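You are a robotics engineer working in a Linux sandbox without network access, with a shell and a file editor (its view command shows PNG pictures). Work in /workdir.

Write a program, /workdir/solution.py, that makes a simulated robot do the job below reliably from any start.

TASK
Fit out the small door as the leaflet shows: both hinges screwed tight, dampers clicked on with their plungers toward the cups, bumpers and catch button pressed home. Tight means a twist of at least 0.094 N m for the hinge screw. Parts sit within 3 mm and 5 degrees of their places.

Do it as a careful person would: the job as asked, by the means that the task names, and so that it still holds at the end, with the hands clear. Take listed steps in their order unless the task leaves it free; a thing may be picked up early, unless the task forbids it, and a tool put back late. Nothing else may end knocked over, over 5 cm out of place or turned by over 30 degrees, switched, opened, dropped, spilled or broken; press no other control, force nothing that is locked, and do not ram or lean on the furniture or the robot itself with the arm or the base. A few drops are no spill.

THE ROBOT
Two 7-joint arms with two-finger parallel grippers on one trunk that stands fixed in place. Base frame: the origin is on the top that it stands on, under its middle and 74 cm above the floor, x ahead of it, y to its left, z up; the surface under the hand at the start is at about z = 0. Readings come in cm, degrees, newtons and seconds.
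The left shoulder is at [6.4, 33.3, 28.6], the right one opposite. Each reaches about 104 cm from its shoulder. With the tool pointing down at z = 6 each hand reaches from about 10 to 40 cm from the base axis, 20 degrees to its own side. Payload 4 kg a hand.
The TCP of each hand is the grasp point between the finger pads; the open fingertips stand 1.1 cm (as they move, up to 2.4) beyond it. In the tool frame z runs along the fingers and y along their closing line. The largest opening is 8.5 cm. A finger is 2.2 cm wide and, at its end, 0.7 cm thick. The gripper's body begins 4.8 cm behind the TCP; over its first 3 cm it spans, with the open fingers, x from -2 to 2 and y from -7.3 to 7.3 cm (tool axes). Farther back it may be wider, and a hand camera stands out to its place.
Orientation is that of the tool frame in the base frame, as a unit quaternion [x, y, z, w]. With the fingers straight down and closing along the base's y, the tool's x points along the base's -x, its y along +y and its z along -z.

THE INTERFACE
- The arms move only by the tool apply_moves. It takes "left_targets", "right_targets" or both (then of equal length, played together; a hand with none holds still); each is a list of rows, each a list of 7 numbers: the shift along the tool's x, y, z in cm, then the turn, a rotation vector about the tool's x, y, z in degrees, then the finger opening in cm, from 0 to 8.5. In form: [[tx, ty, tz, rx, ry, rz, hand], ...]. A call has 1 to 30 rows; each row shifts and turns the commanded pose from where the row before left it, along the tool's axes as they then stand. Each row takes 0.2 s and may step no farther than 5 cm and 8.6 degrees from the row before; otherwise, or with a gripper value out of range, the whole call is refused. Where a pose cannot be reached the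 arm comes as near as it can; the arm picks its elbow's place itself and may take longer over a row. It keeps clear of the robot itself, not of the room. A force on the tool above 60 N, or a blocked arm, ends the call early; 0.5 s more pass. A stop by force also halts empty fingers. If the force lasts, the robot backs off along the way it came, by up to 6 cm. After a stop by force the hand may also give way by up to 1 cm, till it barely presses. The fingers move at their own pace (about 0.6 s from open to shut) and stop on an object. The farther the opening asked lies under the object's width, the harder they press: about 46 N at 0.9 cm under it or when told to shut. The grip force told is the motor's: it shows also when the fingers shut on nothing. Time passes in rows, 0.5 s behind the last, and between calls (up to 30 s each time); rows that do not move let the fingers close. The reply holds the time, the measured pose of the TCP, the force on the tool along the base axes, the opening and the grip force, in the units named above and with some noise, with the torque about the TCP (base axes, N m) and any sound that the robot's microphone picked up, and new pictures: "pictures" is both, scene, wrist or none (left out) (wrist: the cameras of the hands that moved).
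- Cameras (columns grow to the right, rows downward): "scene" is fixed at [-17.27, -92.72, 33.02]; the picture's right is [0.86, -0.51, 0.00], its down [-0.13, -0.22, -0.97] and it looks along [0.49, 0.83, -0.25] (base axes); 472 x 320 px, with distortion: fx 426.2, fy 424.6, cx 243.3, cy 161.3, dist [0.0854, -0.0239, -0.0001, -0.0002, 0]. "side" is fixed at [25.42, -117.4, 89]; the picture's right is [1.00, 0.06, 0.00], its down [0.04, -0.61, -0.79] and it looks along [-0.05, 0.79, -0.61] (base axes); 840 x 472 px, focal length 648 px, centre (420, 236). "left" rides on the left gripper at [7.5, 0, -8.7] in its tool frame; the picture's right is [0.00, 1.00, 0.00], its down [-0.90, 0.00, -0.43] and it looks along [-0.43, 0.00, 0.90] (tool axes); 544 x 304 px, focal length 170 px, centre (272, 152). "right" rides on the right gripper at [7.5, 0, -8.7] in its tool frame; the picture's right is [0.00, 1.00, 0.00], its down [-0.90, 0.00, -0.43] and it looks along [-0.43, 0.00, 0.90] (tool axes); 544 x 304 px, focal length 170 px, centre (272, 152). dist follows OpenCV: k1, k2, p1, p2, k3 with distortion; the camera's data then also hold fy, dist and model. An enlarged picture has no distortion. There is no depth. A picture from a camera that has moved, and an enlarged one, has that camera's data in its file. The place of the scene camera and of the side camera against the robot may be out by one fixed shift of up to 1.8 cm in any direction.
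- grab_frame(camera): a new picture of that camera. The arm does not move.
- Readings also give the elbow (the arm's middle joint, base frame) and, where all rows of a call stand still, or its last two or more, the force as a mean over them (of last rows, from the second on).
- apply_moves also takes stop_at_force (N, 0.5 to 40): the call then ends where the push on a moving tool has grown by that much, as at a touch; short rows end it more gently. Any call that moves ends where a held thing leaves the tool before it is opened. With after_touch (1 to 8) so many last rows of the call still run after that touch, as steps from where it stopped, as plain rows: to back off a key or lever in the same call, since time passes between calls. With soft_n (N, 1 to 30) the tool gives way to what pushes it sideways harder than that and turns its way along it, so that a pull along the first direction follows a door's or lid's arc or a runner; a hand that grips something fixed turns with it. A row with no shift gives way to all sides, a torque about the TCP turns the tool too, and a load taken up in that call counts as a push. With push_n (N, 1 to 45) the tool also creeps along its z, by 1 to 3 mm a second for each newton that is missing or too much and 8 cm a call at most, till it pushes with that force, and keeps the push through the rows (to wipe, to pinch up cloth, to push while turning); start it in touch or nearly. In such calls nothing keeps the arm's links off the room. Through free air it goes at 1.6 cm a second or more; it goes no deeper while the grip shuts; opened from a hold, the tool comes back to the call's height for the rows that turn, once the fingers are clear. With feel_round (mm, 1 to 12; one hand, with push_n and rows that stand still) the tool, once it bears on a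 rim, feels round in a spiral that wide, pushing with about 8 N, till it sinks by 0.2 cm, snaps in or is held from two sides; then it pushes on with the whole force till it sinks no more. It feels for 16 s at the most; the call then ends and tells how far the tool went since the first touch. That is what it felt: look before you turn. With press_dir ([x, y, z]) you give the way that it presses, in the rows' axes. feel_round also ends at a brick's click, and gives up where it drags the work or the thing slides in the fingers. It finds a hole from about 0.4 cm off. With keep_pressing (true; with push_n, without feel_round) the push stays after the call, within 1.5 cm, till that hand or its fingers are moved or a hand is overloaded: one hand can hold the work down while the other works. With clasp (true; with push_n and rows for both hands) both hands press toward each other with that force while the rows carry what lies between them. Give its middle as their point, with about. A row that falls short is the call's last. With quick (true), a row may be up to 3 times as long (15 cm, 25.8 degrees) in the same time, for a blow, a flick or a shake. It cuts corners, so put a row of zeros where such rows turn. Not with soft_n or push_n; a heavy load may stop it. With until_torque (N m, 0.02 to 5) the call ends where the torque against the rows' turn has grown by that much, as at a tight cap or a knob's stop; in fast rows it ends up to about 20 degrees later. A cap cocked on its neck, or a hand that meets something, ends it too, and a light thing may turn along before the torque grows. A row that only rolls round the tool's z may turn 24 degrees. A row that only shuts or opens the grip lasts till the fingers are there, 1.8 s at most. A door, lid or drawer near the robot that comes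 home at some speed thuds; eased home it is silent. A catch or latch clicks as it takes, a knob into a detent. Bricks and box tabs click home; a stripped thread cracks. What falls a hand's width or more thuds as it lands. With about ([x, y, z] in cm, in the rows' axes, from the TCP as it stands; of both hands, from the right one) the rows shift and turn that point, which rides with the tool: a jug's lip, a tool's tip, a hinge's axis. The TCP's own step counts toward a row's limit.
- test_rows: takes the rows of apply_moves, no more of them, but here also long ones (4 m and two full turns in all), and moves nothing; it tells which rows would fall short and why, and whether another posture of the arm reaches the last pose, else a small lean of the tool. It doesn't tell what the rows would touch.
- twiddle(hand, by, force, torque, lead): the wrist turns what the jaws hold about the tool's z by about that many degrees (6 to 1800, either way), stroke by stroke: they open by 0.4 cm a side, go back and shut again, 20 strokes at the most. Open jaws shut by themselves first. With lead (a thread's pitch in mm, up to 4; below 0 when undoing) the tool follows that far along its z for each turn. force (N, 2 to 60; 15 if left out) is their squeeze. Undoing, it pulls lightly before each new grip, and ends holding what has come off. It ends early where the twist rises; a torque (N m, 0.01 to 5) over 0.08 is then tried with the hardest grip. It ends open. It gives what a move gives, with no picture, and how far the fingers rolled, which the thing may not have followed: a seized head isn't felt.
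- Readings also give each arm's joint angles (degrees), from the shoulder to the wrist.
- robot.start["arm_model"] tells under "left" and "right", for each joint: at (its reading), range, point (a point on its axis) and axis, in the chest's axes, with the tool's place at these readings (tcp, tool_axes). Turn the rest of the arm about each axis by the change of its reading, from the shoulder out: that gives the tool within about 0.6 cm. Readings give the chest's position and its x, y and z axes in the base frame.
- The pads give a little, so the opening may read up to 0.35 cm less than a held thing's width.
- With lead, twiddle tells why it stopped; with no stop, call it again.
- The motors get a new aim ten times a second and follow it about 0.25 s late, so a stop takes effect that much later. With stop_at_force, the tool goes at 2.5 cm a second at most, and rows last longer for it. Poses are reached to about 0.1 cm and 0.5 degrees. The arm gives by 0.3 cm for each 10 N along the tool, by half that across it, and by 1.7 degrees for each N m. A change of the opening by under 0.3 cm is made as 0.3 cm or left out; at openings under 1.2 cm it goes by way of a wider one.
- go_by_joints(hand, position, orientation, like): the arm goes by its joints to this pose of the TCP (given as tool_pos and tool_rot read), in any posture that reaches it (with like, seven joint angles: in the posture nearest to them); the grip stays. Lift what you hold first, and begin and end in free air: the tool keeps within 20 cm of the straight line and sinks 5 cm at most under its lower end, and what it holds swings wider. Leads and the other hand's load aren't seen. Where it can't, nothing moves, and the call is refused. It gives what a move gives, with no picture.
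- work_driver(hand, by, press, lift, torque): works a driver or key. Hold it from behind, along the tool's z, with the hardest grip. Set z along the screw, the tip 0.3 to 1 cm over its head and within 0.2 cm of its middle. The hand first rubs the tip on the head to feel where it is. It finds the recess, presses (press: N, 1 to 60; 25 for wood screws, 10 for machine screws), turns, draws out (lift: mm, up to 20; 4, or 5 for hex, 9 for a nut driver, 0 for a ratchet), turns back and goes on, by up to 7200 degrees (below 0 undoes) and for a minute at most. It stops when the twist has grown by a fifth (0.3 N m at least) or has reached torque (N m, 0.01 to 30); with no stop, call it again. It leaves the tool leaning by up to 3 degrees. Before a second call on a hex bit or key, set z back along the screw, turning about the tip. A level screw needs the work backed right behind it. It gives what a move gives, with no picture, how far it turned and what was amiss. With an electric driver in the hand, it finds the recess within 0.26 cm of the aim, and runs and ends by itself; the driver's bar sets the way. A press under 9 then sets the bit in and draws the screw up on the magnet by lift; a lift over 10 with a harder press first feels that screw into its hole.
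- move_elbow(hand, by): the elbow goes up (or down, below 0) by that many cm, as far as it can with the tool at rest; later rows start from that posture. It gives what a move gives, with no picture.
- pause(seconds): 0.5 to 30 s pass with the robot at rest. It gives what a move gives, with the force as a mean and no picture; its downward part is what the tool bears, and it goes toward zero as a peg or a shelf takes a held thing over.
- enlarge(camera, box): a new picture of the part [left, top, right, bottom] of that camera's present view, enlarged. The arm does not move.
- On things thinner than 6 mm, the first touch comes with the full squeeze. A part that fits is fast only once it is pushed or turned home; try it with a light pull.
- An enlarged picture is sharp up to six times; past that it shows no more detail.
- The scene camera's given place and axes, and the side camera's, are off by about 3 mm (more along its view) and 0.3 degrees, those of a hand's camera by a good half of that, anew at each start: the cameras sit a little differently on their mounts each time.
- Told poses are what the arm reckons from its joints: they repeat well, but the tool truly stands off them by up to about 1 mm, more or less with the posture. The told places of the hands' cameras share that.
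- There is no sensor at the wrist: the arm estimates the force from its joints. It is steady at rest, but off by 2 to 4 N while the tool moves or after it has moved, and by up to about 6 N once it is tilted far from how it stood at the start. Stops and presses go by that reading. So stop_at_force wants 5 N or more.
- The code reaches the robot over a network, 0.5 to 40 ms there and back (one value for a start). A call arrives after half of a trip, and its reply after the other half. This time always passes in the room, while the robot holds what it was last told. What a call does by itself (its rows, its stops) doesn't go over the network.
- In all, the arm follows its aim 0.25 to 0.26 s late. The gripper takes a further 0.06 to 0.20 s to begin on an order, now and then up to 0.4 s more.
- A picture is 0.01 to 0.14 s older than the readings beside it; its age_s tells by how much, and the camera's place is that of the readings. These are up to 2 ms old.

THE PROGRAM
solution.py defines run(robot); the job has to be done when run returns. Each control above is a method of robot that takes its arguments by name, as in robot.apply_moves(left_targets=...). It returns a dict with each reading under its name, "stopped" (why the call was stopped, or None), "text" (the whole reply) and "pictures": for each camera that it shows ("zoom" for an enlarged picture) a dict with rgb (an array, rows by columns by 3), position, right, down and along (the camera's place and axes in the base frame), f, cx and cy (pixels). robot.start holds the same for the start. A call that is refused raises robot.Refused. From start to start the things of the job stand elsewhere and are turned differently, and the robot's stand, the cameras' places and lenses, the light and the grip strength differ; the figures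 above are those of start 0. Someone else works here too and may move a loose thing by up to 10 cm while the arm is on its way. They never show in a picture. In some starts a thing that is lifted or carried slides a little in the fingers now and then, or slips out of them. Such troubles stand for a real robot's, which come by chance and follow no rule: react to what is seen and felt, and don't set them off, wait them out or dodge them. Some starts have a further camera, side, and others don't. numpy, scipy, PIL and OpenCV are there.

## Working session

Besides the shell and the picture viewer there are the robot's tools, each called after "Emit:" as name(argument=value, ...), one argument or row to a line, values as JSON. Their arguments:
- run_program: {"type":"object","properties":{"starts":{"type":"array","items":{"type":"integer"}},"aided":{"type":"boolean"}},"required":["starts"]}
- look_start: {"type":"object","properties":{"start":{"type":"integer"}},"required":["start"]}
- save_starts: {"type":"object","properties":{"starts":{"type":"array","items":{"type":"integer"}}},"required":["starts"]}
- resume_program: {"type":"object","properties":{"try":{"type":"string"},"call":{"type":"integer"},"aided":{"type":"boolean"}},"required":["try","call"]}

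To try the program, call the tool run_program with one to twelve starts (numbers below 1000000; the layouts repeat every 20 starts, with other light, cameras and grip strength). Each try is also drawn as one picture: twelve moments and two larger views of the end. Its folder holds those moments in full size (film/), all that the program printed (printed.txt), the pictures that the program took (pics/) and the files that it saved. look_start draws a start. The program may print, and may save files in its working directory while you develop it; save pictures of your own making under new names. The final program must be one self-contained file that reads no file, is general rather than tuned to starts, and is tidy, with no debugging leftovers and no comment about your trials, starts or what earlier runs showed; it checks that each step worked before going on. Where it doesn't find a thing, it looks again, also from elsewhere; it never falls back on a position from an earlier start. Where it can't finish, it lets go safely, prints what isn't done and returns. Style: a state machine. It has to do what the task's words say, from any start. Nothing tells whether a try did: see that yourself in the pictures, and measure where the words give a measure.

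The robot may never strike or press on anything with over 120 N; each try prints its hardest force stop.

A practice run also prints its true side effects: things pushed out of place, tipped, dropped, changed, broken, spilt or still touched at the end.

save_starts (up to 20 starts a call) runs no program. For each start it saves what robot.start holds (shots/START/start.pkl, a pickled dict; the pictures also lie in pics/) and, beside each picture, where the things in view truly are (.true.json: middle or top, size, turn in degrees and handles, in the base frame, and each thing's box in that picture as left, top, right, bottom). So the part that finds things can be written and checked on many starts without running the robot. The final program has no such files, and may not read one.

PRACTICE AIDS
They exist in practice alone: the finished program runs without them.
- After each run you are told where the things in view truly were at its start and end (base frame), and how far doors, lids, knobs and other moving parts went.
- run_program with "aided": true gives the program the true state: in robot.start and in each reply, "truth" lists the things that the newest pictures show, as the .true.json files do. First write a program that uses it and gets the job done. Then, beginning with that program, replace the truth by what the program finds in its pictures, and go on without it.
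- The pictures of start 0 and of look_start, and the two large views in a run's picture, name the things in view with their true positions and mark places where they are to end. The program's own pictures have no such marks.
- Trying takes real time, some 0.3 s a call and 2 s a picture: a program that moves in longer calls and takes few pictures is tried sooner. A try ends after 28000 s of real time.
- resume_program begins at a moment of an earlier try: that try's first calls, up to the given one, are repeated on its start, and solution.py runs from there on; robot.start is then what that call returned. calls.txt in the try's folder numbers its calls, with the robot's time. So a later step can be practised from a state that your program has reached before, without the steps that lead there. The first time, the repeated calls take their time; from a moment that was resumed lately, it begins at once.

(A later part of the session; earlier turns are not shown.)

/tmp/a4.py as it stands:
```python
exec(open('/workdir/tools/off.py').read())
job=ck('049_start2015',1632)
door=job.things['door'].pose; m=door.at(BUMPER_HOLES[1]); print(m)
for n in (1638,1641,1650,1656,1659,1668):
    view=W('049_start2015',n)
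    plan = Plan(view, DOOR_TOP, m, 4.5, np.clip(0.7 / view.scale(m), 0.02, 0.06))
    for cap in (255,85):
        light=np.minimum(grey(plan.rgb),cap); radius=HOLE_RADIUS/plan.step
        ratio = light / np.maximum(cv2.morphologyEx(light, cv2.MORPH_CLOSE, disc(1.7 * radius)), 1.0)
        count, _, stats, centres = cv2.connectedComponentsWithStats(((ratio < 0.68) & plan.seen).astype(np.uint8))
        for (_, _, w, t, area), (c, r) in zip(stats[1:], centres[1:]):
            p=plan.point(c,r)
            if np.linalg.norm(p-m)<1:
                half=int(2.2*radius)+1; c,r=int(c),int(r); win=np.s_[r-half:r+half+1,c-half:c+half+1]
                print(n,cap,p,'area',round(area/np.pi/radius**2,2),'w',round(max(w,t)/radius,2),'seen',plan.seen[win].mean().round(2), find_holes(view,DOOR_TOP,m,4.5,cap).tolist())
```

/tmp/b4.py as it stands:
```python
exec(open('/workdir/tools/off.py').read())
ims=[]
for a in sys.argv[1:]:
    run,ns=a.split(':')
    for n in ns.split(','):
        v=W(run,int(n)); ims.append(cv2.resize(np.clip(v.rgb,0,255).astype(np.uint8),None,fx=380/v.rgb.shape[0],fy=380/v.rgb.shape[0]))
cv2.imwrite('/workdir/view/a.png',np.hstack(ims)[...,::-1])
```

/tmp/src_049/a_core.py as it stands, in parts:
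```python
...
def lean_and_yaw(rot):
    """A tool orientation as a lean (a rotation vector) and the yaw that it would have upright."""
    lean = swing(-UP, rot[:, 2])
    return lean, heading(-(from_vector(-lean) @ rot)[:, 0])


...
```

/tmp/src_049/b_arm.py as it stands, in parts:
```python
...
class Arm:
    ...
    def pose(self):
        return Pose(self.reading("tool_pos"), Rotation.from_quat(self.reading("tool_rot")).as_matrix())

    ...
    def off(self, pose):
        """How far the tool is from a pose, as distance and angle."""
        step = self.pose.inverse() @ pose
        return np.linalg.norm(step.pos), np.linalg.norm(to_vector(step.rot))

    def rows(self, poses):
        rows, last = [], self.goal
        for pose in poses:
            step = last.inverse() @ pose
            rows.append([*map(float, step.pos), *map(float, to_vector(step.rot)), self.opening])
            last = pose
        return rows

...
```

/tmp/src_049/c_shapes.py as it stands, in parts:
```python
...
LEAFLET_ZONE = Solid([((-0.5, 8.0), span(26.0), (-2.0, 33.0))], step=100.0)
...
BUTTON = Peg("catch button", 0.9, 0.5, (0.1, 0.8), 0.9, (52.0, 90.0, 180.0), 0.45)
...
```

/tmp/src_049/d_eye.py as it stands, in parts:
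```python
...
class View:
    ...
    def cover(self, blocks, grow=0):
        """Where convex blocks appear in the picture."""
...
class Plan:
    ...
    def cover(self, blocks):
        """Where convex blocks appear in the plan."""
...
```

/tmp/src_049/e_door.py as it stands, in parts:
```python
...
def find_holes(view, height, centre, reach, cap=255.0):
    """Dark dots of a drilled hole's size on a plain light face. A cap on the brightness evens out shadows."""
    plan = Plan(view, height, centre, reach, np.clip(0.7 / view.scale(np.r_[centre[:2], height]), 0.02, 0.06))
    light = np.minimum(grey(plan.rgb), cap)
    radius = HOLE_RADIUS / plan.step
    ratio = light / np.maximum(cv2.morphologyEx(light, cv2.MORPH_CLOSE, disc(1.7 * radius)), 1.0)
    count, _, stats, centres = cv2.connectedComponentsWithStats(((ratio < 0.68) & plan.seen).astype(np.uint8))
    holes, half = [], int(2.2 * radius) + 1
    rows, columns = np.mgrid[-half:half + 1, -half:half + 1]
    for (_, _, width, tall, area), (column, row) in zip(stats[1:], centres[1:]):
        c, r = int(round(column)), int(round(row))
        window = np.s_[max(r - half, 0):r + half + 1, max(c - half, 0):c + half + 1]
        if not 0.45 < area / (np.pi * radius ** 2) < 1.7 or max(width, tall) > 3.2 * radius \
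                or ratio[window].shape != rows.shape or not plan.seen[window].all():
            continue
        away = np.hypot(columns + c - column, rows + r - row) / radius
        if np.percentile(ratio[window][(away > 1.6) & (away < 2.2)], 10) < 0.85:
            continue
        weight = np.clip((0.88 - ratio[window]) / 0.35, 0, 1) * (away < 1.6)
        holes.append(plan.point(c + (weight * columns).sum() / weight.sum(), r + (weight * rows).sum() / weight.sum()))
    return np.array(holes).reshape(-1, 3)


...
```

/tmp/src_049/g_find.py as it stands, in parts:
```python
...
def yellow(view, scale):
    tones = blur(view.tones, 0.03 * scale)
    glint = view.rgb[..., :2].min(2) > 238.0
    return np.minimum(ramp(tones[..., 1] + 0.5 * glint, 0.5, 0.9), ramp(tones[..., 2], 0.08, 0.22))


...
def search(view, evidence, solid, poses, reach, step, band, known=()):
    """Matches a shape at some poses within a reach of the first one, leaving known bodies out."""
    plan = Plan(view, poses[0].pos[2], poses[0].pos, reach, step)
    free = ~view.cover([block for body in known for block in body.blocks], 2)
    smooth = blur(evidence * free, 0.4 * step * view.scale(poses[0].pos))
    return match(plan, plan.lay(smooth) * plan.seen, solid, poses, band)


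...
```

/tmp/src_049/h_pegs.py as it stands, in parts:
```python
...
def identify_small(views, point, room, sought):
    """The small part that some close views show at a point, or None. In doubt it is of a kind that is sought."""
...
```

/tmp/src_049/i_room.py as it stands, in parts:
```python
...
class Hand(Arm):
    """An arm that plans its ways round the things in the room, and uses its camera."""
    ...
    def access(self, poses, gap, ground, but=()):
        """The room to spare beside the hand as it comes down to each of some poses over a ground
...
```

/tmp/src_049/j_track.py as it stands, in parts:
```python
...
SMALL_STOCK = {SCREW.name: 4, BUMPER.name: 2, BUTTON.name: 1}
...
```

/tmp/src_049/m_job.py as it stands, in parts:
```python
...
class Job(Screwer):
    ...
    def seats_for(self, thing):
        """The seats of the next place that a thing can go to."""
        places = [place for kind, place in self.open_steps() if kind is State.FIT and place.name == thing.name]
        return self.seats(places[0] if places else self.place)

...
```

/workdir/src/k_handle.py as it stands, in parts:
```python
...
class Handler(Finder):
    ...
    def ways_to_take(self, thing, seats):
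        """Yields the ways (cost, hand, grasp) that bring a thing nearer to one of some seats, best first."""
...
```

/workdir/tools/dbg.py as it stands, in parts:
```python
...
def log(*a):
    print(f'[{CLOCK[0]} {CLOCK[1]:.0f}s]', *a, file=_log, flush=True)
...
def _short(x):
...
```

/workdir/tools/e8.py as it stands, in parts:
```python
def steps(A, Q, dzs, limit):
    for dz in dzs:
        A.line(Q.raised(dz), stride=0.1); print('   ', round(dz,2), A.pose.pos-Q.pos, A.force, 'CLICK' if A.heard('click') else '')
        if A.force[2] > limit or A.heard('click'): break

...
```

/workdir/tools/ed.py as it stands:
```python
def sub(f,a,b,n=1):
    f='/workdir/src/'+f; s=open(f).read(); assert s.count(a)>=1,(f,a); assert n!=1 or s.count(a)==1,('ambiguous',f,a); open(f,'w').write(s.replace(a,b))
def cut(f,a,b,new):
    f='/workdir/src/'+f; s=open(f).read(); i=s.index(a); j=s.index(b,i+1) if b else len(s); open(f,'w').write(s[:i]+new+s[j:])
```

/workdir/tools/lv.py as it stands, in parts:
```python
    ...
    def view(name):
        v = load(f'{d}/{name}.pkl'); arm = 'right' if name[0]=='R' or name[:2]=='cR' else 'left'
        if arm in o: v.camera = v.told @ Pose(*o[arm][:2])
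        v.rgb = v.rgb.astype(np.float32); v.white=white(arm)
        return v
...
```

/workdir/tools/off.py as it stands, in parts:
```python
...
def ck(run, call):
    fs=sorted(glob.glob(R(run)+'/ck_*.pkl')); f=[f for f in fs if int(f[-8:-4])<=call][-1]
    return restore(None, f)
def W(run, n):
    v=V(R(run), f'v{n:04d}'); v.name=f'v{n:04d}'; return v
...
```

```bash
cd /workdir && python3 - <<'E'
exec(open('/workdir/tools/ed.py').read())
cut('e_door.py','''        if not 0.45 < area / (np.pi * radius ** 2) < 1.7 or max''','''        weight = np.clip((0.88''','''        if not 0.45 < area / (np.pi * radius ** 2) < 1.7 or max(width, tall) > 3.2 * radius or ratio[window].shape != rows.shape:
            continue
        away = np.hypot(columns + c - column, rows + r - row) / radius
        if not plan.seen[window][away < 1.5].all() or np.percentile(ratio[window][(away > 1.6) & (away < 2.2)], 10) < 0.85:
            continue
''')
E
python3 /tmp/a4.py | cut -c1-110 | sed -n '2~2p'; grep "identify_small" runs/049_start2016/log.txt | sed 's/ = identify_small (([v0-9 ]*)//; s/ \. (.*)) ->/ ->/' | awk '{if ($NF=="None") printf "none%s%s%s,%s ", $1,$3,$4,$5; else print}' | cut -c1-900 | head -14
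```

```text
1638 255 [10.94 18.05  1.9 ] area 1.32 w 2.33 seen 0.93 [[10.943224405666474, 18.050387771955652, 1.9]]
1641 255 [10.94 18.04  1.9 ] area 1.3 w 2.33 seen 0.99 [[10.940880659659689, 18.03999987337778, 1.9]]
1650 255 [10.95 18.03  1.9 ] area 1.31 w 2.33 seen 0.98 [[10.94941817547975, 18.0337070594071, 1.9]]
1656 255 [10.93 18.05  1.9 ] area 1.31 w 2.33 seen 0.88 []
1659 255 [10.94 18.04  1.9 ] area 1.3 w 2.33 seen 0.97 [[10.937205126837064, 18.039493715732405, 1.9]]
1668 255 [10.93 18.04  1.9 ] area 1.31 w 2.25 seen 0.91 [[10.929671027127789, 18.040108872779832, 1.9]]
[117 186s]  [ 28.64 -27.5    2.2 ] -> bumper0@[ 28.64 -27.59   2.68]y-0.0t0.0
[125 194s]  [ 28.6  -22.47   2.2 ] -> bumper0@[ 28.66 -22.66   2.68]y-0.0t0.0
[134 206s]  [ 16.85 -20.58   0.  ] -> catch button180@[ 16.91 -20.68   0.35]y180.0t0.0
[145 220s]  [ 16.88 -20.61   0.  ] -> catch button180@[ 16.88 -20.79   0.35]y180.0t0.0
[157 244s]  [ 20.31 -37.43   0.  ] -> screw80@[ 20.5  -37.81   0.48]y106.9t80.0
[169 270s]  [ 18.78 -40.97   0.  ] -> screw80@[ 18.47 -41.33   0.48]y1.9t80.0
[177 278s]  [ 16.16 -38.8    0.  ] -> screw80@[ 16.33 -38.51   0.48]y-106.6t80.0
[185 289s]  [ 18.02 -23.41   0.  ] -> catch button52@[ 17.1  -20.69   0.86]y-142.5t52.0
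none[193[25.03-9.96,1.9 [211 312s]  [ 16.95 -20.63   0.  ] -> catch button180@[ 16.91 -20.69   0.35]y-180.0t0.0
[222 325s]  [ 18.42 -23.26   0.  ] -> catch button180@[ 16.88 -20.77   0.35]y-180.0t0.0
none[235[24.59,-10.4 none[243[25.03-5.19,1.9 none[264[44.26-8.31,1.9 none[272[29.8,-10.06 none[280[39.27-5.76,1.9 none[288[42.29,-11.65 none[296[36.08-7.56,1.9 none[308[42.420.67,1.9 none[319[25.19-5.13,1.9 none[354[41.13,-12.43 none[362[42.53,-11.82 none[378[42.60.7,1.9] none[401[25.227.25,1.9 none[409[25.2611.94,1.9 none[420[23.83,-10.54 none[428[22.24-8.57,1.9 none[450[29.8-5.88,1.9 none[459[38.33,-10.31 none[470[30.741.52,1.9 none[479[42.5813.38,1.9 none[490[39.92-9.56,1.9 none[501[25.387.24,1.9 none[511[25.24-9.51,1.9 none[523[25.4211.94,1.9 none[543[34.4,-67.92 none[557[19.03,-40.83 none[566[4.08,-67.87 none[583[43.55-4.97,1.9 none[591[42.813.38,1.9 none[620[30.3810.9,1.9 none[628[38.756.53,1.9 none[636[36.358.29,1.9 [853 1033s]  [31.94  1.06  1.9 ] -> screw80@[31.15  1.37  2.38]y-17.6t80.0
none[867[31.380.6,1.9 none[875[36.114.47,1.9 none[883[42.381.15,1.9 none[893[32.12-6.66,1.9 none[905[25.586.46,1.9 none[915[42.28,-11.17 none[923[30.13-9.03,1.9 none[939[42.561.14,1.9 none[947[38.461.34,1.9 none[958[37.22-5.86,1.9 none[969[42.6813.44,1.9 none[979[42.43,-11.19 none[989[32.141.66,1.9 none[1008[29.189.29,1.9 none[1016[42.4613.68,1.9 none[1024[31.971.82,1.9 none[1032[30.137.8,1.9 none[1048[31.63-7.92,1.9 none[1057[44.14-8.58,1.9 [1065 1294s]  [ 16.87 -20.73   0.  ] -> catch button52@[ 17.01 -20.67   0.86]y-133.3t52.0
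none[1076[31.610.43,1.9 none[1086[28.76-7.13,1.9 none[1095[24.63,-10.31 [1103 1342s]  [ 18.23 -23.42   0.  ] -> screw80@[ 17.92 -23.62   0.48]y34.8t80.0
[1228 1493s]  [34.88  1.06  1.9 ] -> screw80@[34.29  1.14  2.38]y5.2t80.0
```

```bash
cd /workdir && cat src/h_pegs.py | sed -n 1,105p; python3 /tmp/b4.py 049_start2016:181,185,218,222
```

```text
# ----------------------------------------------------------------------------- finding the loose things

def surroundings(image, scale):
    """The median of an image over a few cm."""
    shrink = max(1.0, scale / 5.0)
    small = cv2.resize(image, None, fx=1 / shrink, fy=1 / shrink, interpolation=cv2.INTER_AREA)
    return cv2.resize(ndimage.median_filter(small, 15), image.shape[::-1])


def on_smooth(view, scale, light):
    """Evidence of something black or with fine detail, on a smooth and light face."""
    detail = blur(np.abs(light - blur(light, max(1.5, 0.035 * scale))), 0.02 * scale) * view.unhidden
    rough = cv2.erode(cv2.morphologyEx(detail, cv2.MORPH_CLOSE, disc(0.14 * scale)), disc(0.045 * scale))
    return np.maximum(ramp(rough - 1.3 * surroundings(detail, 1.6 * scale), 0.002, 0.015),
                      ramp(light - surroundings(light, scale), -0.5, -0.9))


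def black(view, point):
    """Evidence of black plastic near a point."""
    scale = view.scale(point)
    light = blur(view.tones[..., 0], 0.025 * scale)
    near = view.cover([ring(*point[:2], point[2] + 1.0, 3.5, 16)[0]]) & view.unhidden
    darkest, ground = np.percentile(light[near] if near.any() else light, (8, 60))
    return np.minimum(ramp(light, ground - 0.2 * (ground - darkest), darkest + 0.45 * (ground - darkest)), ramp(blur(view.tones[..., 1], 0.05 * scale), 0.6, 0.3))


def unlike_ground(view, scale, grounds, known):
    """Evidence of a small part on the table or on one of the grounds (boards and door)."""
    light, warm, _ = cv2.split(np.where(view.unhidden[..., None], view.tones, np.median(view.tones[view.unhidden], axis=0)))
    filled = cv2.morphologyEx(warm, cv2.MORPH_CLOSE, disc(0.1 * scale))
    if scale > 25.0:
        evidence = ramp(blur(warm, 0.02 * scale) / np.clip(surroundings(warm, scale), 0.3, 0.9), 0.92, 0.6)
    else:
        evidence = ramp(filled / np.clip(surroundings(filled, scale), 0.38, 0.7), 0.72, 0.35)
    for ground in grounds:
        top = ground.pose.at(ground.solid.corners[1::2])
        face = cv2.erode(np.uint8(view.cover([top])), disc(0.2 * scale)) > 0
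        evidence[view.cover(ground.blocks, (0.35 if ground.solid is DOOR else 0.2) * scale)] = 0.0
        if face.any() and ground.solid is DOOR:
            evidence[face] = on_smooth(view, scale, light)[face]
            evidence[view.cover([ground.pose.at(ring(*cup, 2.2, 16)[0]) for cup in CUPS])] = 0.0
        elif face.any():
            evidence[face] = ramp(filled / np.median(filled[face]), 0.62, 0.3)[face]
    evidence[view.cover([block for body in known for block in body.blocks], 0.15 * scale)] = 0.0
    brass = yellow(view, scale) * ~view.cover([block for body in known if body.solid is LEAFLET_ZONE for block in body.blocks])
    return np.where(brass > 0.0, np.maximum(evidence, brass), evidence) * view.unhidden


def ground_at(point, grounds):
    """The height of the surface under a point."""
    for ground in grounds:
        if np.all(np.abs(ground.pose.local(point)[:2]) < ground.solid.corners[:, :2].max(0)):
            return float(ground.pose.pos[2])
    return 0.0


def blobs(view, evidence, scale, grounds):
    """The points on the table or the grounds where something may be, each with its area."""
    count, _, stats, centres = cv2.connectedComponentsWithStats(np.uint8(blur(evidence, 0.08 * scale) > 0.3))
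    found = []
    for area, centre in zip(stats[1:, cv2.CC_STAT_AREA], centres[1:]):
        for height in sorted({0.0} | {ground.pose.pos[2] for ground in grounds}, reverse=True):
            point = view.on_plane(centre, height + 0.5)
            if ground_at(point, grounds) == height:
                found.append((np.r_[point[:2], height], area / view.scale(point) ** 2))
                break
    return [(point, area) for point, area in found if 0.2 < area < 80.0]


def sight_of(view, point, room, but=None):
    """A view made ready for fitting a thing that rests at a point."""
    known = room.fittings + [thing for thing in room.loose if thing is not but]
    evidence = unlike_ground(view, view.scale(point), room.grounds, known)
    return Sight(view, evidence, known + [body for body in room.grounds if body.pose.pos[2] > point[2] + 0.1])


def identify_large(views, point, room):
    """The hinge or damper that some close views show at a point, or None."""
    sights, scale = [sight_of(view, point, room) for view in views], views[0].scale(point)
    smooth = blur(sights[0].layers[..., 2], 0.04 * scale)
    if point[2] == DOOR_TOP:
        smooth = cv2.morphologyEx(smooth, cv2.MORPH_CLOSE, disc(0.8 * scale))
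    grounds = {ground_at(near, room.grounds) for near in point + ring(0.0, 0.0, 0.0, 2.5, 8)[0]}
    for kind in (Hinge, Damper):
        readings, own = [], [kind.sight(sight, point) for sight in sights]
        for rest in [rest for ground in grounds for rest in kind.rests(ground)]:
            plan = Plan(views[0], rest.pos[2], point, kind.reach, 0.1)
            poses = all_round(np.r_[point[:2], rest.pos[2]], 6, 360, rest.rot)
            found = match(plan, plan.lay(smooth) * plan.seen, kind.shape, poses, 0.4)
            for area, pose in found[:1] + [entry for entry in found if abs(wrap(entry[1].yaw - found[0][1].yaw)) > 150][:1]:
                if area > kind.least_area:
                    thing = kind(pose, room)
                    thing.fit(own, (0.8, 0.8, 0.4 * kind.askew, 12.0, 8.0 * kind.askew, 8.0 * kind.askew))
                    readings.append((thing.fit(own, (0.3, 0.3, 0.3 * kind.askew, 4.0, 6.0 * kind.askew, 6.0 * kind.askew)), thing))
        score, thing = max(readings, key=lambda reading: reading[0], default=(0.0, None))
        if score > kind.likeness and np.linalg.norm((thing.middle - point)[:2]) < 0.5 * kind.reach:
            return kind(thing.pose, room)
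    return None


def identify_small(views, point, room, sought):
    """The small part that some close views show at a point, or None. In doubt it is of a kind that is sought."""
    sights = [sight_of(view, point, room) for view in views]Traceback (most recent call last):
  File "/tmp/b4.py", line 6, in <module>
    v=W(run,int(n)); ims.append(cv2.resize(np.clip(v.rgb,0,255).astype(np.uint8),None,fx=380/v.rgb.shape[0],fy=380/v.rgb.shape[0]))
  File "<string>", line 14, in W
  File "<string>", line 68, in V
  File "<string>", line 5, in load
FileNotFoundError: [Errno 2] No such file or directory: '/workdir/runs/049_start2016/v0218.pkl'
```

View /workdir/view/a.png

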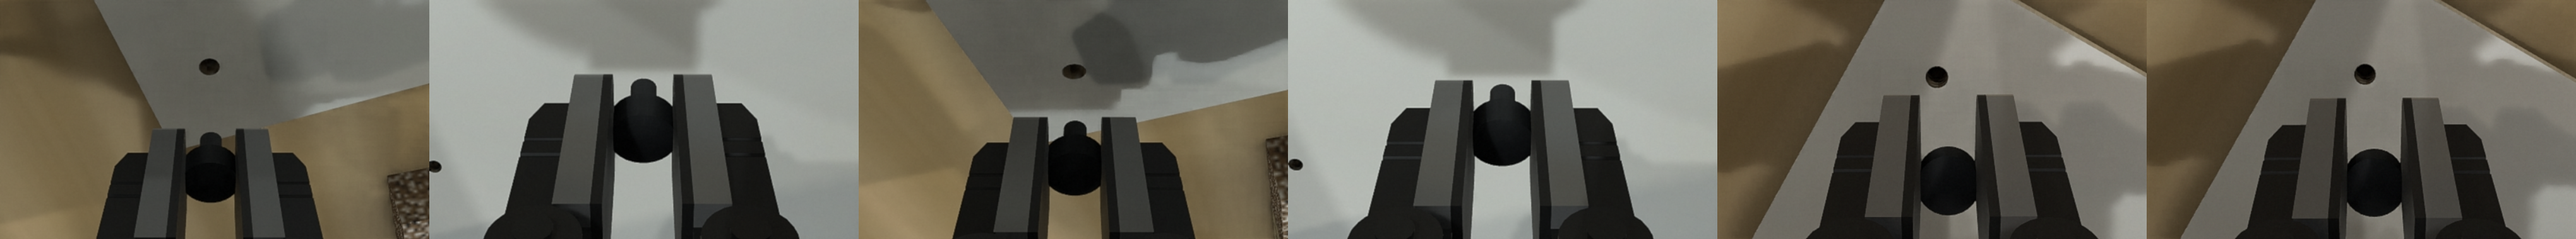

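```bash
cd /workdir && sed -n 105,148p src/h_pegs.py; grep "^\[\(185\|222\|1065\|1103\) .*identify" runs/049_start2016/log.txt | cut -c1-100; sed -n '/^def yellow/,/^def /p' src/*.py
```

```text
    sights = [sight_of(view, point, room) for view in views]
    plan = Plan(views[0], point[2] + 0.5, point, 2.4, 0.06)
    laid = plan.lay(blur(sights[0].layers[..., 2], 0.02 * views[0].scale(point)))
    laid[~plan.cover([ring(*plan.point(40, 40), 2.1, 24)[0]]) & (laid > 0.0)] = 0.0
    brass = [yellow(view, view.scale(point)) > 0.0 for view in views]
    readings = []
    for peg in PEGS:
        for tilt in peg.rests + ((0.0,) if point[2] > 0.0 else ()):
            in_board = not tilt and point[2] == BOARD_TOP
            poses = [peg.lying(point, tilt, yaw) for yaw in range(0, 360, 12 if tilt % 180 else 360)]
            solid, poses = (peg.cap, [Pose(point + peg.stands * UP)]) if in_board else (peg.solid, poses)
            found = match(plan, laid, solid, poses, 0.12)
            for _, pose in found[:1] + [entry for entry in found if abs(wrap(entry[1].yaw - found[0][1].yaw)) > 70][:1]:
                part = Part(peg, pose, tilt, point[2])
                edges = [part.fit(sights[0], 0.3, 16.0)]
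                twins = [part] + [Part(peg, part.pose, tilt, point[2]) for _ in sights[1:]]
                edges += [twin.fit(sight, 0.25, 5.0) for twin, sight in zip(twins[1:], sights[1:])]
                masks = [view.cover(twin.blocks) & view.unhidden for view, twin in zip(views, twins)]
                areas = [sight.layers[mask, 2].sum() / sight.view.scale(point) ** 2 for sight, mask in zip(sights, masks)]
                gold = max(is_brass[mask].sum() / (mask.sum() + 1.0) for is_brass, mask in zip(brass, masks))
                if (gold > 0.3) == (peg is BUTTON):
                    readings.append((np.mean(edges) + 0.25 * in_board, np.mean(areas), part))
    largest = max([0.7] + [area for _, area, _ in readings])
    scores = [edges + 0.5 * area / largest for edges, area, _ in readings]
    favours = [0.12 * (part.name in sought) for _, _, part in readings]
    best = readings[np.argmax(np.add(scores, favours))] if scores and max(scores) > 0.6 else None
    return best[2] if best and best[1] > 0.1 else None


def fit_offered(thing, guess, views, holder):
    """The pose of a thing that the other hand holds out, and how well it fits the views."""
    def place(x):
        return guess @ Pose(x[:3], from_vector(x[3:]))

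    sights = [Sight(view, None, [holder]) for view in views]
    pose, _ = fit(thing.whole, place, (0.5, 0.5, 0.5, 8.0, 8.0, 0.1 if isinstance(thing, Part) else 3.0), sights, 0.02)
    return pose, clarity(thing.whole, pose, sights)


def fit_standing(peg, pose, view):
    """Where a view shows a part standing upright near a pose, and how well."""
    sights = [Sight(view)]
    pose, _ = fit(peg.cap, slide(pose), (0.3, 0.3, 0.1), sights)
    return pose, clarity(peg.cap, pose, sights)
[185 289s]  = identify_small ((v0181 v0185) [ 18.02 -23.41   0.  ] . (screw)) -> catch button52@[ 17
[222 325s]  = identify_small ((v0215 v0222) [ 18.42 -23.26   0.  ] . (screw)) -> catch button180@[ 1
[1065 1294s]  = identify_small ((v1061 v1065) [ 16.87 -20.73   0.  ] . (screw)) -> catch button52@[ 
[1103 1342s]  = identify_small ((v1099 v1103) [ 18.23 -23.42   0.  ] . (screw)) -> screw80@[ 17.92 -
def yellow(view, scale):
    tones = blur(view.tones, 0.03 * scale)
    glint = view.rgb[..., :2].min(2) > 238.0
    return np.minimum(ramp(tones[..., 1] + 0.5 * glint, 0.5, 0.9), ramp(tones[..., 2], 0.08, 0.22))


def beech(view, scale):
```

```bash
cd /workdir && python3 - <<'E'
exec(open('/workdir/tools/ed.py').read())
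sub('h_pegs.py','''    brass = yellow(view, scale) * ~view.cover([block for body in known if body.solid is LEAFLET_ZONE for block in body.blocks])
''','''    golden = [body for body in known if body.solid in (LEAFLET_ZONE, BUTTON.solid, BUTTON.cap)]
    brass = yellow(view, scale) * ~view.cover([block for body in golden for block in body.blocks], 0.2 * scale)
''')
E
cat > /tmp/a6.py <<'E'
exec(open('/workdir/tools/off.py').read())
job=ck('049_start2016',700)
print([_short(l) for l in job.room.loose if l.name in SMALL_STOCK])
for a,b,p in ((181,185,(18.02,-23.41,0)),(215,222,(18.42,-23.26,0))):
    print(_short(identify_small([W('049_start2016',a),W('049_start2016',b)],np.array(p),job.room,['screw'])))
for run,call in (('049_start2011',1439),('049_start2019',2263)):
    job=ck(run,call); th=job.missing[0][0]; job.room.loose.append(th); print(_short(th))
    Hand.allowed=lambda s,p: True
    job.place=job.steps[-1][1]
    t=time.time()
    for c,h,g in islice(job.ways_to_take(th,job.seats_for(th)),4):
        p=th.pose@g.tool; print(round(c,1),h.name,_short(g),lean_and_yaw(p.rot),h.access([p],g.opening,0.0,[th]))
    print(time.time()-t)
E
python3 /tmp/a6.py
```

```text
['bumper0@[ 28.64 -27.59   2.68]y-0.0t0.0', 'bumper0@[ 28.66 -22.66   2.68]y-0.0t0.0', 'screw80@[ 20.5  -37.81   0.48]y106.9t80.0', 'screw80@[ 18.47 -41.33   0.48]y1.9t80.0', 'screw80@[ 16.33 -38.51   0.48]y-106.6t80.0', 'catch button180@[ 16.88 -20.77   0.35]y-180.0t0.0']
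screw80@[ 17.94 -23.63   0.48]y35.0t80.0
screw80@[ 17.98 -23.73   0.48]y35.1t80.0
catch button180@[ 29.75 -23.53   0.35]y-179.9t0.0
18.4 left Mw0.5c2.6 (array([ -3.47, -19.7 ,   0.  ]), -10.000000000000005) [0.18]
18.4 left Mw0.5c2.1 (array([ -3.47, -19.7 ,   0.  ]), -10.000000000000005) [0.15]
3.193603754043579
catch button180@[ 35.   -40.71   0.35]y180.0t0.0
23.9 left Mw0.5c2.6 (array([ -8.55, -23.49,   0.  ]), -19.999999999999996) [0.1]
1.979966640472412
```

```bash
cd /workdir && cat > /tmp/a7.py <<'E'
import re,glob,numpy as np
from collections import defaultdict
D=defaultdict(list)
for f in glob.glob('/workdir/runs/04[349]_*/log.txt'):
    for l in open(f):
        if 'SHORT' in l and '] 1 ' in l:
            m=re.search(r'-> \[([^\]]*)\] \[([^\]]*)\].* 1 (\w+) hand would fall short: row 1 \(row 1: ([^;]*);(.*)',l)
            if not m: continue
            p=np.array(m[1].split(),float); r=min(np.hypot(p[0]-6.4,p[1]-s*33.3) for s in (1,-1))
            why=re.sub(r'\d','N',m[4])[:34]; post='no clear' if 'no clear' in m[5] else 'another' if 'another' in m[5] else '?'
            D[m[3],why,post].append(r)
for k,v in sorted(D.items()): print(k,len(v),np.percentile(v,[0,25,50,100]).round(1))
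E
python3 /tmp/a7.py; sed -n '/^def find_bit/,/^def /p' src/*.py | head -30; cat tools/res.py
```

```text
('left', 'joint N at its end (N is at the sh', 'another') 6 [11.4 11.7 12.3 12.5]
('left', 'joint N at its end (N is at the sh', 'no clear') 2 [11.4 11.4 11.4 11.5]
('left', 'the arm would meet the other arm', 'another') 6 [ 6.9 10.3 10.5 12. ]
('left', 'the arm would meet the other arm', 'no clear') 45 [ 6.6  7.6 10.4 12.5]
('left', "the arm would meet the robot's bod", 'no clear') 5 [6.6 6.6 7.  7.3]
('right', 'joint N at its end (N is at the sh', 'another') 25 [ 8.6  9.6 10.6 12.3]
('right', 'joint N, N at its end (N is at the', 'another') 4 [11.2 11.9 12.2 12.3]
('right', 'the arm would meet the other arm', 'no clear') 1 [11.7 11.7 11.7 11.7]
('right', "the arm would meet the robot's bod", 'another') 2 [9.6 9.6 9.6 9.6]
('right', "the arm would meet the robot's bod", 'no clear') 1 [12.2 12.2 12.2 12.2]
def find_bit(view, guess):
    """The tip of the screwdriver in the hand, in the tool frame, or None. The bit shows beyond the green handle's end."""
    view = view.of_load()
    plan = Plan(view, guess[2], guess - (1.0, 0.0, 0.0), (3.5, 4.5), 0.02)
    rows, columns = np.nonzero(blur(plan.lay(green(view, view.scale(guess))), 2.0) > 0.3)
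    if len(rows) < 500:
        return None
    end = columns.max()
    middle = np.mean(np.percentile(rows[columns > end - 15], (1, 99)))
    light = blur(plan.lay(view.tones[..., 0]), 1.2)
    sides, front = np.zeros((2, 61, 121), np.float32)
    sides[[13, 47], 4:42], sides[[16, 44], 48:60], front[22:39, [44, 65]] = 1.0, 1.0, 1.0
    fits = sum(cv2.filter2D(np.tanh(np.abs(np.gradient(light, axis=axis)) / 0.015), -1, pattern / pattern.sum())
               for axis, pattern in enumerate((sides, front)))
    row, column = np.indices(fits.shape)
    fits -= ((row - middle) / 25.0) ** 2 + ((column - end - 78.0) / 40.0) ** 2
    _, score, _, best = cv2.minMaxLoc(fits)
    return plan.point(*best) if score > 0.6 else None


def find_block(views, driver, hand_driver):
def run(robot):
    now = robot.start; best = (9e9, None, 0)
    for line in open('/workdir/tools/resume.txt'):
        d, more = line.split()
        for row in open(f'/workdir/runs/{d}/ck.txt'):
            v = row.split(); x = np.array(v[1:], float)
            e = np.linalg.norm(x[1:] - np.r_[now['left_tool_pos'], now['right_tool_pos']]) + 0.3 * abs(x[0] - now['t'])
            best = min(best, (e, f'/workdir/runs/{d}/ck_{v[0]}.pkl', int(more)))
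    job = resumed(robot, best[1]); log('RESUME', best)
    places = leaflet_places()
    job.steps = [(State.FIT, place) for place in places[:6]] + [(State.DRIVE, place) for place in places[2:6]]
    job.steps += [(kind, place) for place in places[6:] for kind in (State.FIT, State.PRESS)]
    job.failures, job.clearings, job.nudging = Counter(), Counter(), None
    by = {p.label: p for _, p in job.steps}
    job.place = job.place and by[job.place.label]; job.begun = {by[p.label] for p in job.begun}
    for h in job.hands: h.__dict__.setdefault('snapped', False)
    n = len(job.open_steps())
    STOP[0] = lambda job, state: TROUBLES[0] >= 8 or (state is State.CHOOSE and len(job.open_steps()) <= n - best[2] and best[2] < n and not job.holder)
    job.run(State.CHOOSE)
```

```bash
cd /workdir; wc -l src/*.py; ls; ls tools; cat tools/mk; python3 tools/undef.py
```

```text
   149 src/a_core.py
   237 src/b_arm.py
   185 src/c_shapes.py
   169 src/d_eye.py
    95 src/e_door.py
   149 src/f_fit.py
   137 src/g_find.py
   149 src/h_pegs.py
   231 src/h_things.py
   298 src/i_room.py
   110 src/j_survey.py
    99 src/j_track.py
   249 src/k_handle.py
   259 src/l_fit.py
    86 src/l_screw.py
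   205 src/m_job.py
  2807 total
pics
runs
shots
solution.py
src
start0
tools
view
ba.py
base.py
dbg.py
e1.py
e10.py
e11.py
e12.py
e13.py
e14.py
e15.py
e16.py
e17.py
e18.py
e19.py
e2.py
e20.py
e21.py
e22.py
e3.py
e4.py
e5.py
e6.py
e7.py
e8.py
e9.py
ed.py
grid.py
lg
load.py
lq
lv.py
meas.py
mk
mock.py
off.py
res.py
resume.txt
rs
sm
truth.py
undef.py
#!/bin/sh
cd /workdir; cat src/[a-z]_*.py tools/dbg.py "$@" > solution.py; python3 -m pyflakes solution.py 2>/dev/null | grep -v "imported but\|redefinition" | head; python3 -c "import ast;ast.parse(open('/workdir/solution.py').read())"
undefined: []
unused: []
long lines: 8 lines 2807
```

```bash
cd /workdir; cat src/m_job.py
```

```text
# ----------------------------------------------------------------------------- the state machine

class State(Enum):
    SURVEY = auto()
    RETREAT = auto()
    CHOOSE = auto()
    FIND = auto()
    SEEK = auto()
    CLEAR_AWAY = auto()
    PICK = auto()
    NUDGE = auto()
    SET_DOWN = auto()
    PASS_OVER = auto()
    FIT = auto()
    PRESS = auto()
    TAKE_DRIVER = auto()
    DRIVE = auto()
    RETURN_DRIVER = auto()
    FINISH = auto()
    END = auto()


class Job(Screwer):
    """Each state does one step, checks it, and tells the next state; a step that fails leads to recover."""

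    PATIENCE = 16           # failures and detours for one place

    def __init__(self, robot):
        super().__init__(robot)
        places = leaflet_places()
        self.steps = [(State.FIT, place) for place in places[:6]] + [(State.DRIVE, place) for place in places[2:6]]
        self.steps += [(kind, place) for place in places[6:] for kind in (State.FIT, State.PRESS)]
        self.place = None
        self.failures = Counter()
        self.clearings = Counter()
        self.nudging = None     # the thing that is to be pushed into the open, and how
        self.missing = []       # the things that have to be seen anew, each with a point near it
        self.searches = []      # the stocks that are to be completed, each with a point to begin at

    @property
    def holder(self):
        return next((hand for hand in self.hands if hand.held), None)

    def open_steps(self):
        return [(kind, place) for kind, place in self.steps
                if not (place.key in self.things if kind is State.FIT else place.label in self.fast)]

    def seats_for(self, thing):
        """The seats of the next place that a thing can go to."""
        places = [place for kind, place in self.open_steps() if kind is State.FIT and place.name == thing.name]
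        return self.seats(places[0] if places else self.place)

    def on_survey(self):
        self.survey()
        self.searches = [(SMALL_STOCK, self.things["screw board"].pose.pos), (LARGE_STOCK, self.things["hinge board"].pose.pos)]
        return State.CHOOSE

    def on_retreat(self):
        for hand in sorted(self.hands, key=lambda hand: -hand.goal.pos[2]):
            hand.park()
        return State.CHOOSE

    def on_choose(self):
        kind, self.place = (self.open_steps() or [(State.FINISH, None)])[0]
        held = self.holder and self.holder.held
        if kind is State.FINISH or self.failures[self.place] > self.PATIENCE:
            return State.RETURN_DRIVER if isinstance(held, Driver) else State.SET_DOWN if held else State.FINISH
        if isinstance(held, Driver):
            held_well = self.holder.grasp.tool.pos[2] < -0.8
            return State.DRIVE if kind is State.DRIVE and held_well else State.RETURN_DRIVER
        if held and held.name != self.place.name:
            return State.SET_DOWN
        if held:
            return {FIT: State.FIT, PASS: State.PASS_OVER, MOVE: State.SET_DOWN}[self.holder.grasp.use]
        if self.missing:
            return State.SEEK
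        if self.searches:
            return State.FIND
        if kind is not State.FIT:
            return State.TAKE_DRIVER if kind is State.DRIVE else kind
        if self.clearings[self.place] < 3 and self.in_the_way(self.place):
            return State.CLEAR_AWAY
        return State.PICK if self.known(self.place.name) else State.FIND

    def on_find(self):
        stock, board = (SMALL_STOCK, "screw board") if self.place.peg else (LARGE_STOCK, "hinge board")
        self.find(*self.searches.pop() if self.searches else (stock, self.things[board].pose.pos))
        return State.CHOOSE

    def on_seek(self):
        thing, near = self.missing.pop()
        stock = LARGE_STOCK if thing.name in LARGE_STOCK else SMALL_STOCK
        self.searches.append((stock, near))
        at_hole = self.place.peg and self.place.name == thing.name and self.place.key not in self.things
        if not (at_hole and np.linalg.norm((self.seats(self.place)[0].pos - near)[:2]) < 2.5 and self.dropped_in(self.place)):
            self.inspect(self.under(near), stock)
        return State.CHOOSE

    def take_one(self, things):
        """Picks up the thing that is easiest to take; one that lies too badly is first pushed into the open."""
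        ways = [(*way, thing) for thing in things for way in islice(self.ways_to_take(thing, self.seats_for(thing)), 1)]
        cost, hand, grasp, thing = min(ways, key=lambda way: way[0], default=(99.0, None, None, things[0]))
        if cost > 19.0 and thing.ground != BOARD_TOP and (nudge := next(self.nudges(thing), None)):
            self.nudging = (thing, *nudge)
            return State.NUDGE
        if not ways:
            raise Lost(thing, thing.middle, "can't be grasped where it seems to be")
        self.pick(hand, thing, grasp)
        return State.CHOOSE

    def on_clear_away(self):
        self.clearings[self.place] += 1
        return self.take_one(self.in_the_way(self.place))

    def on_pick(self):
        return self.take_one(self.known(self.place.name))

    def on_nudge(self):
        thing, _, _, shift = self.nudging
        self.nudge(*self.nudging)
        self.missing.append((thing, thing.middle + shift))
        self.failures[self.place] += 1
        return State.CHOOSE

    def on_set_down(self):
        thing = self.set_down(self.holder, self.seats_for(self.holder.held))
        self.missing.append((thing, thing.middle))
        self.failures[self.place] += 1
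        return State.CHOOSE

    def on_pass_over(self):
        self.pass_over(self.holder, self.seats(self.place))
        return State.CHOOSE

    def on_fit(self):
        fitters = {"hinge": self.fit_hinge, "screw": self.fit_screw, "damper": self.fit_damper}
        hand = self.holder
        fitters.get(self.place.name, self.fit_peg)(hand, self.place)
        if hand.snapped and (State.PRESS, self.place) in self.steps:
            self.fast.add(self.place.label)
        return State.CHOOSE

    def on_press(self):
        self.press_home(self.place)
        self.fast.add(self.place.label)
        return State.CHOOSE

    def on_take_driver(self):
        self.take_driver()
        return State.CHOOSE

    def on_drive(self):
        self.drive(self.place)
        self.fast.add(self.place.label)
        return State.CHOOSE

    def on_return_driver(self):
        self.return_driver()
        return State.CHOOSE

    def on_finish(self):
        for hand in self.hands:
            hand.park()
        return State.END

    def recover(self, state, trouble):
        """The state to go on from after a failure."""
        self.failures[self.place] += 1
        if self.failures[self.place] > self.PATIENCE + 3:
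            return State.END
        for hand in self.hands:
            try:
                hand.check_load()
            except Lost as loss:
                trouble = loss
        if isinstance(trouble, Lost):
            self.room.forget(trouble.thing)
            if not isinstance(trouble.thing, Driver):
                self.missing.append((trouble.thing, trouble.near))
        elif self.holder and not isinstance(self.holder.held, Driver):
            self.holder.grasp.failures += 1
            if self.holder.grasp.failures > 1:
                self.holder.grasp.use = MOVE
        if state is State.SURVEY:
            return state if self.failures[self.place] < 4 else State.END
        return State.RETREAT if isinstance(trouble, Stuck) and state is not State.RETREAT else State.CHOOSE

    def step(self, state):
        try:
            return getattr(self, f"on_{state.name.lower()}")()
        except (Failed, self.robot.Refused) as trouble:
            print(f"{state.name.lower().replace('_', ' ')}: {trouble}")
            return self.recover(state, trouble)

    def run(self, state=State.SURVEY):
        while state is not State.END:
            state = self.step(state)
        left = [place.label for _, place in self.open_steps()]
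        print("Not done: " + ", ".join(dict.fromkeys(left)) if left else "The door is fitted out.")


def run(robot):
    Job(robot).run()
```

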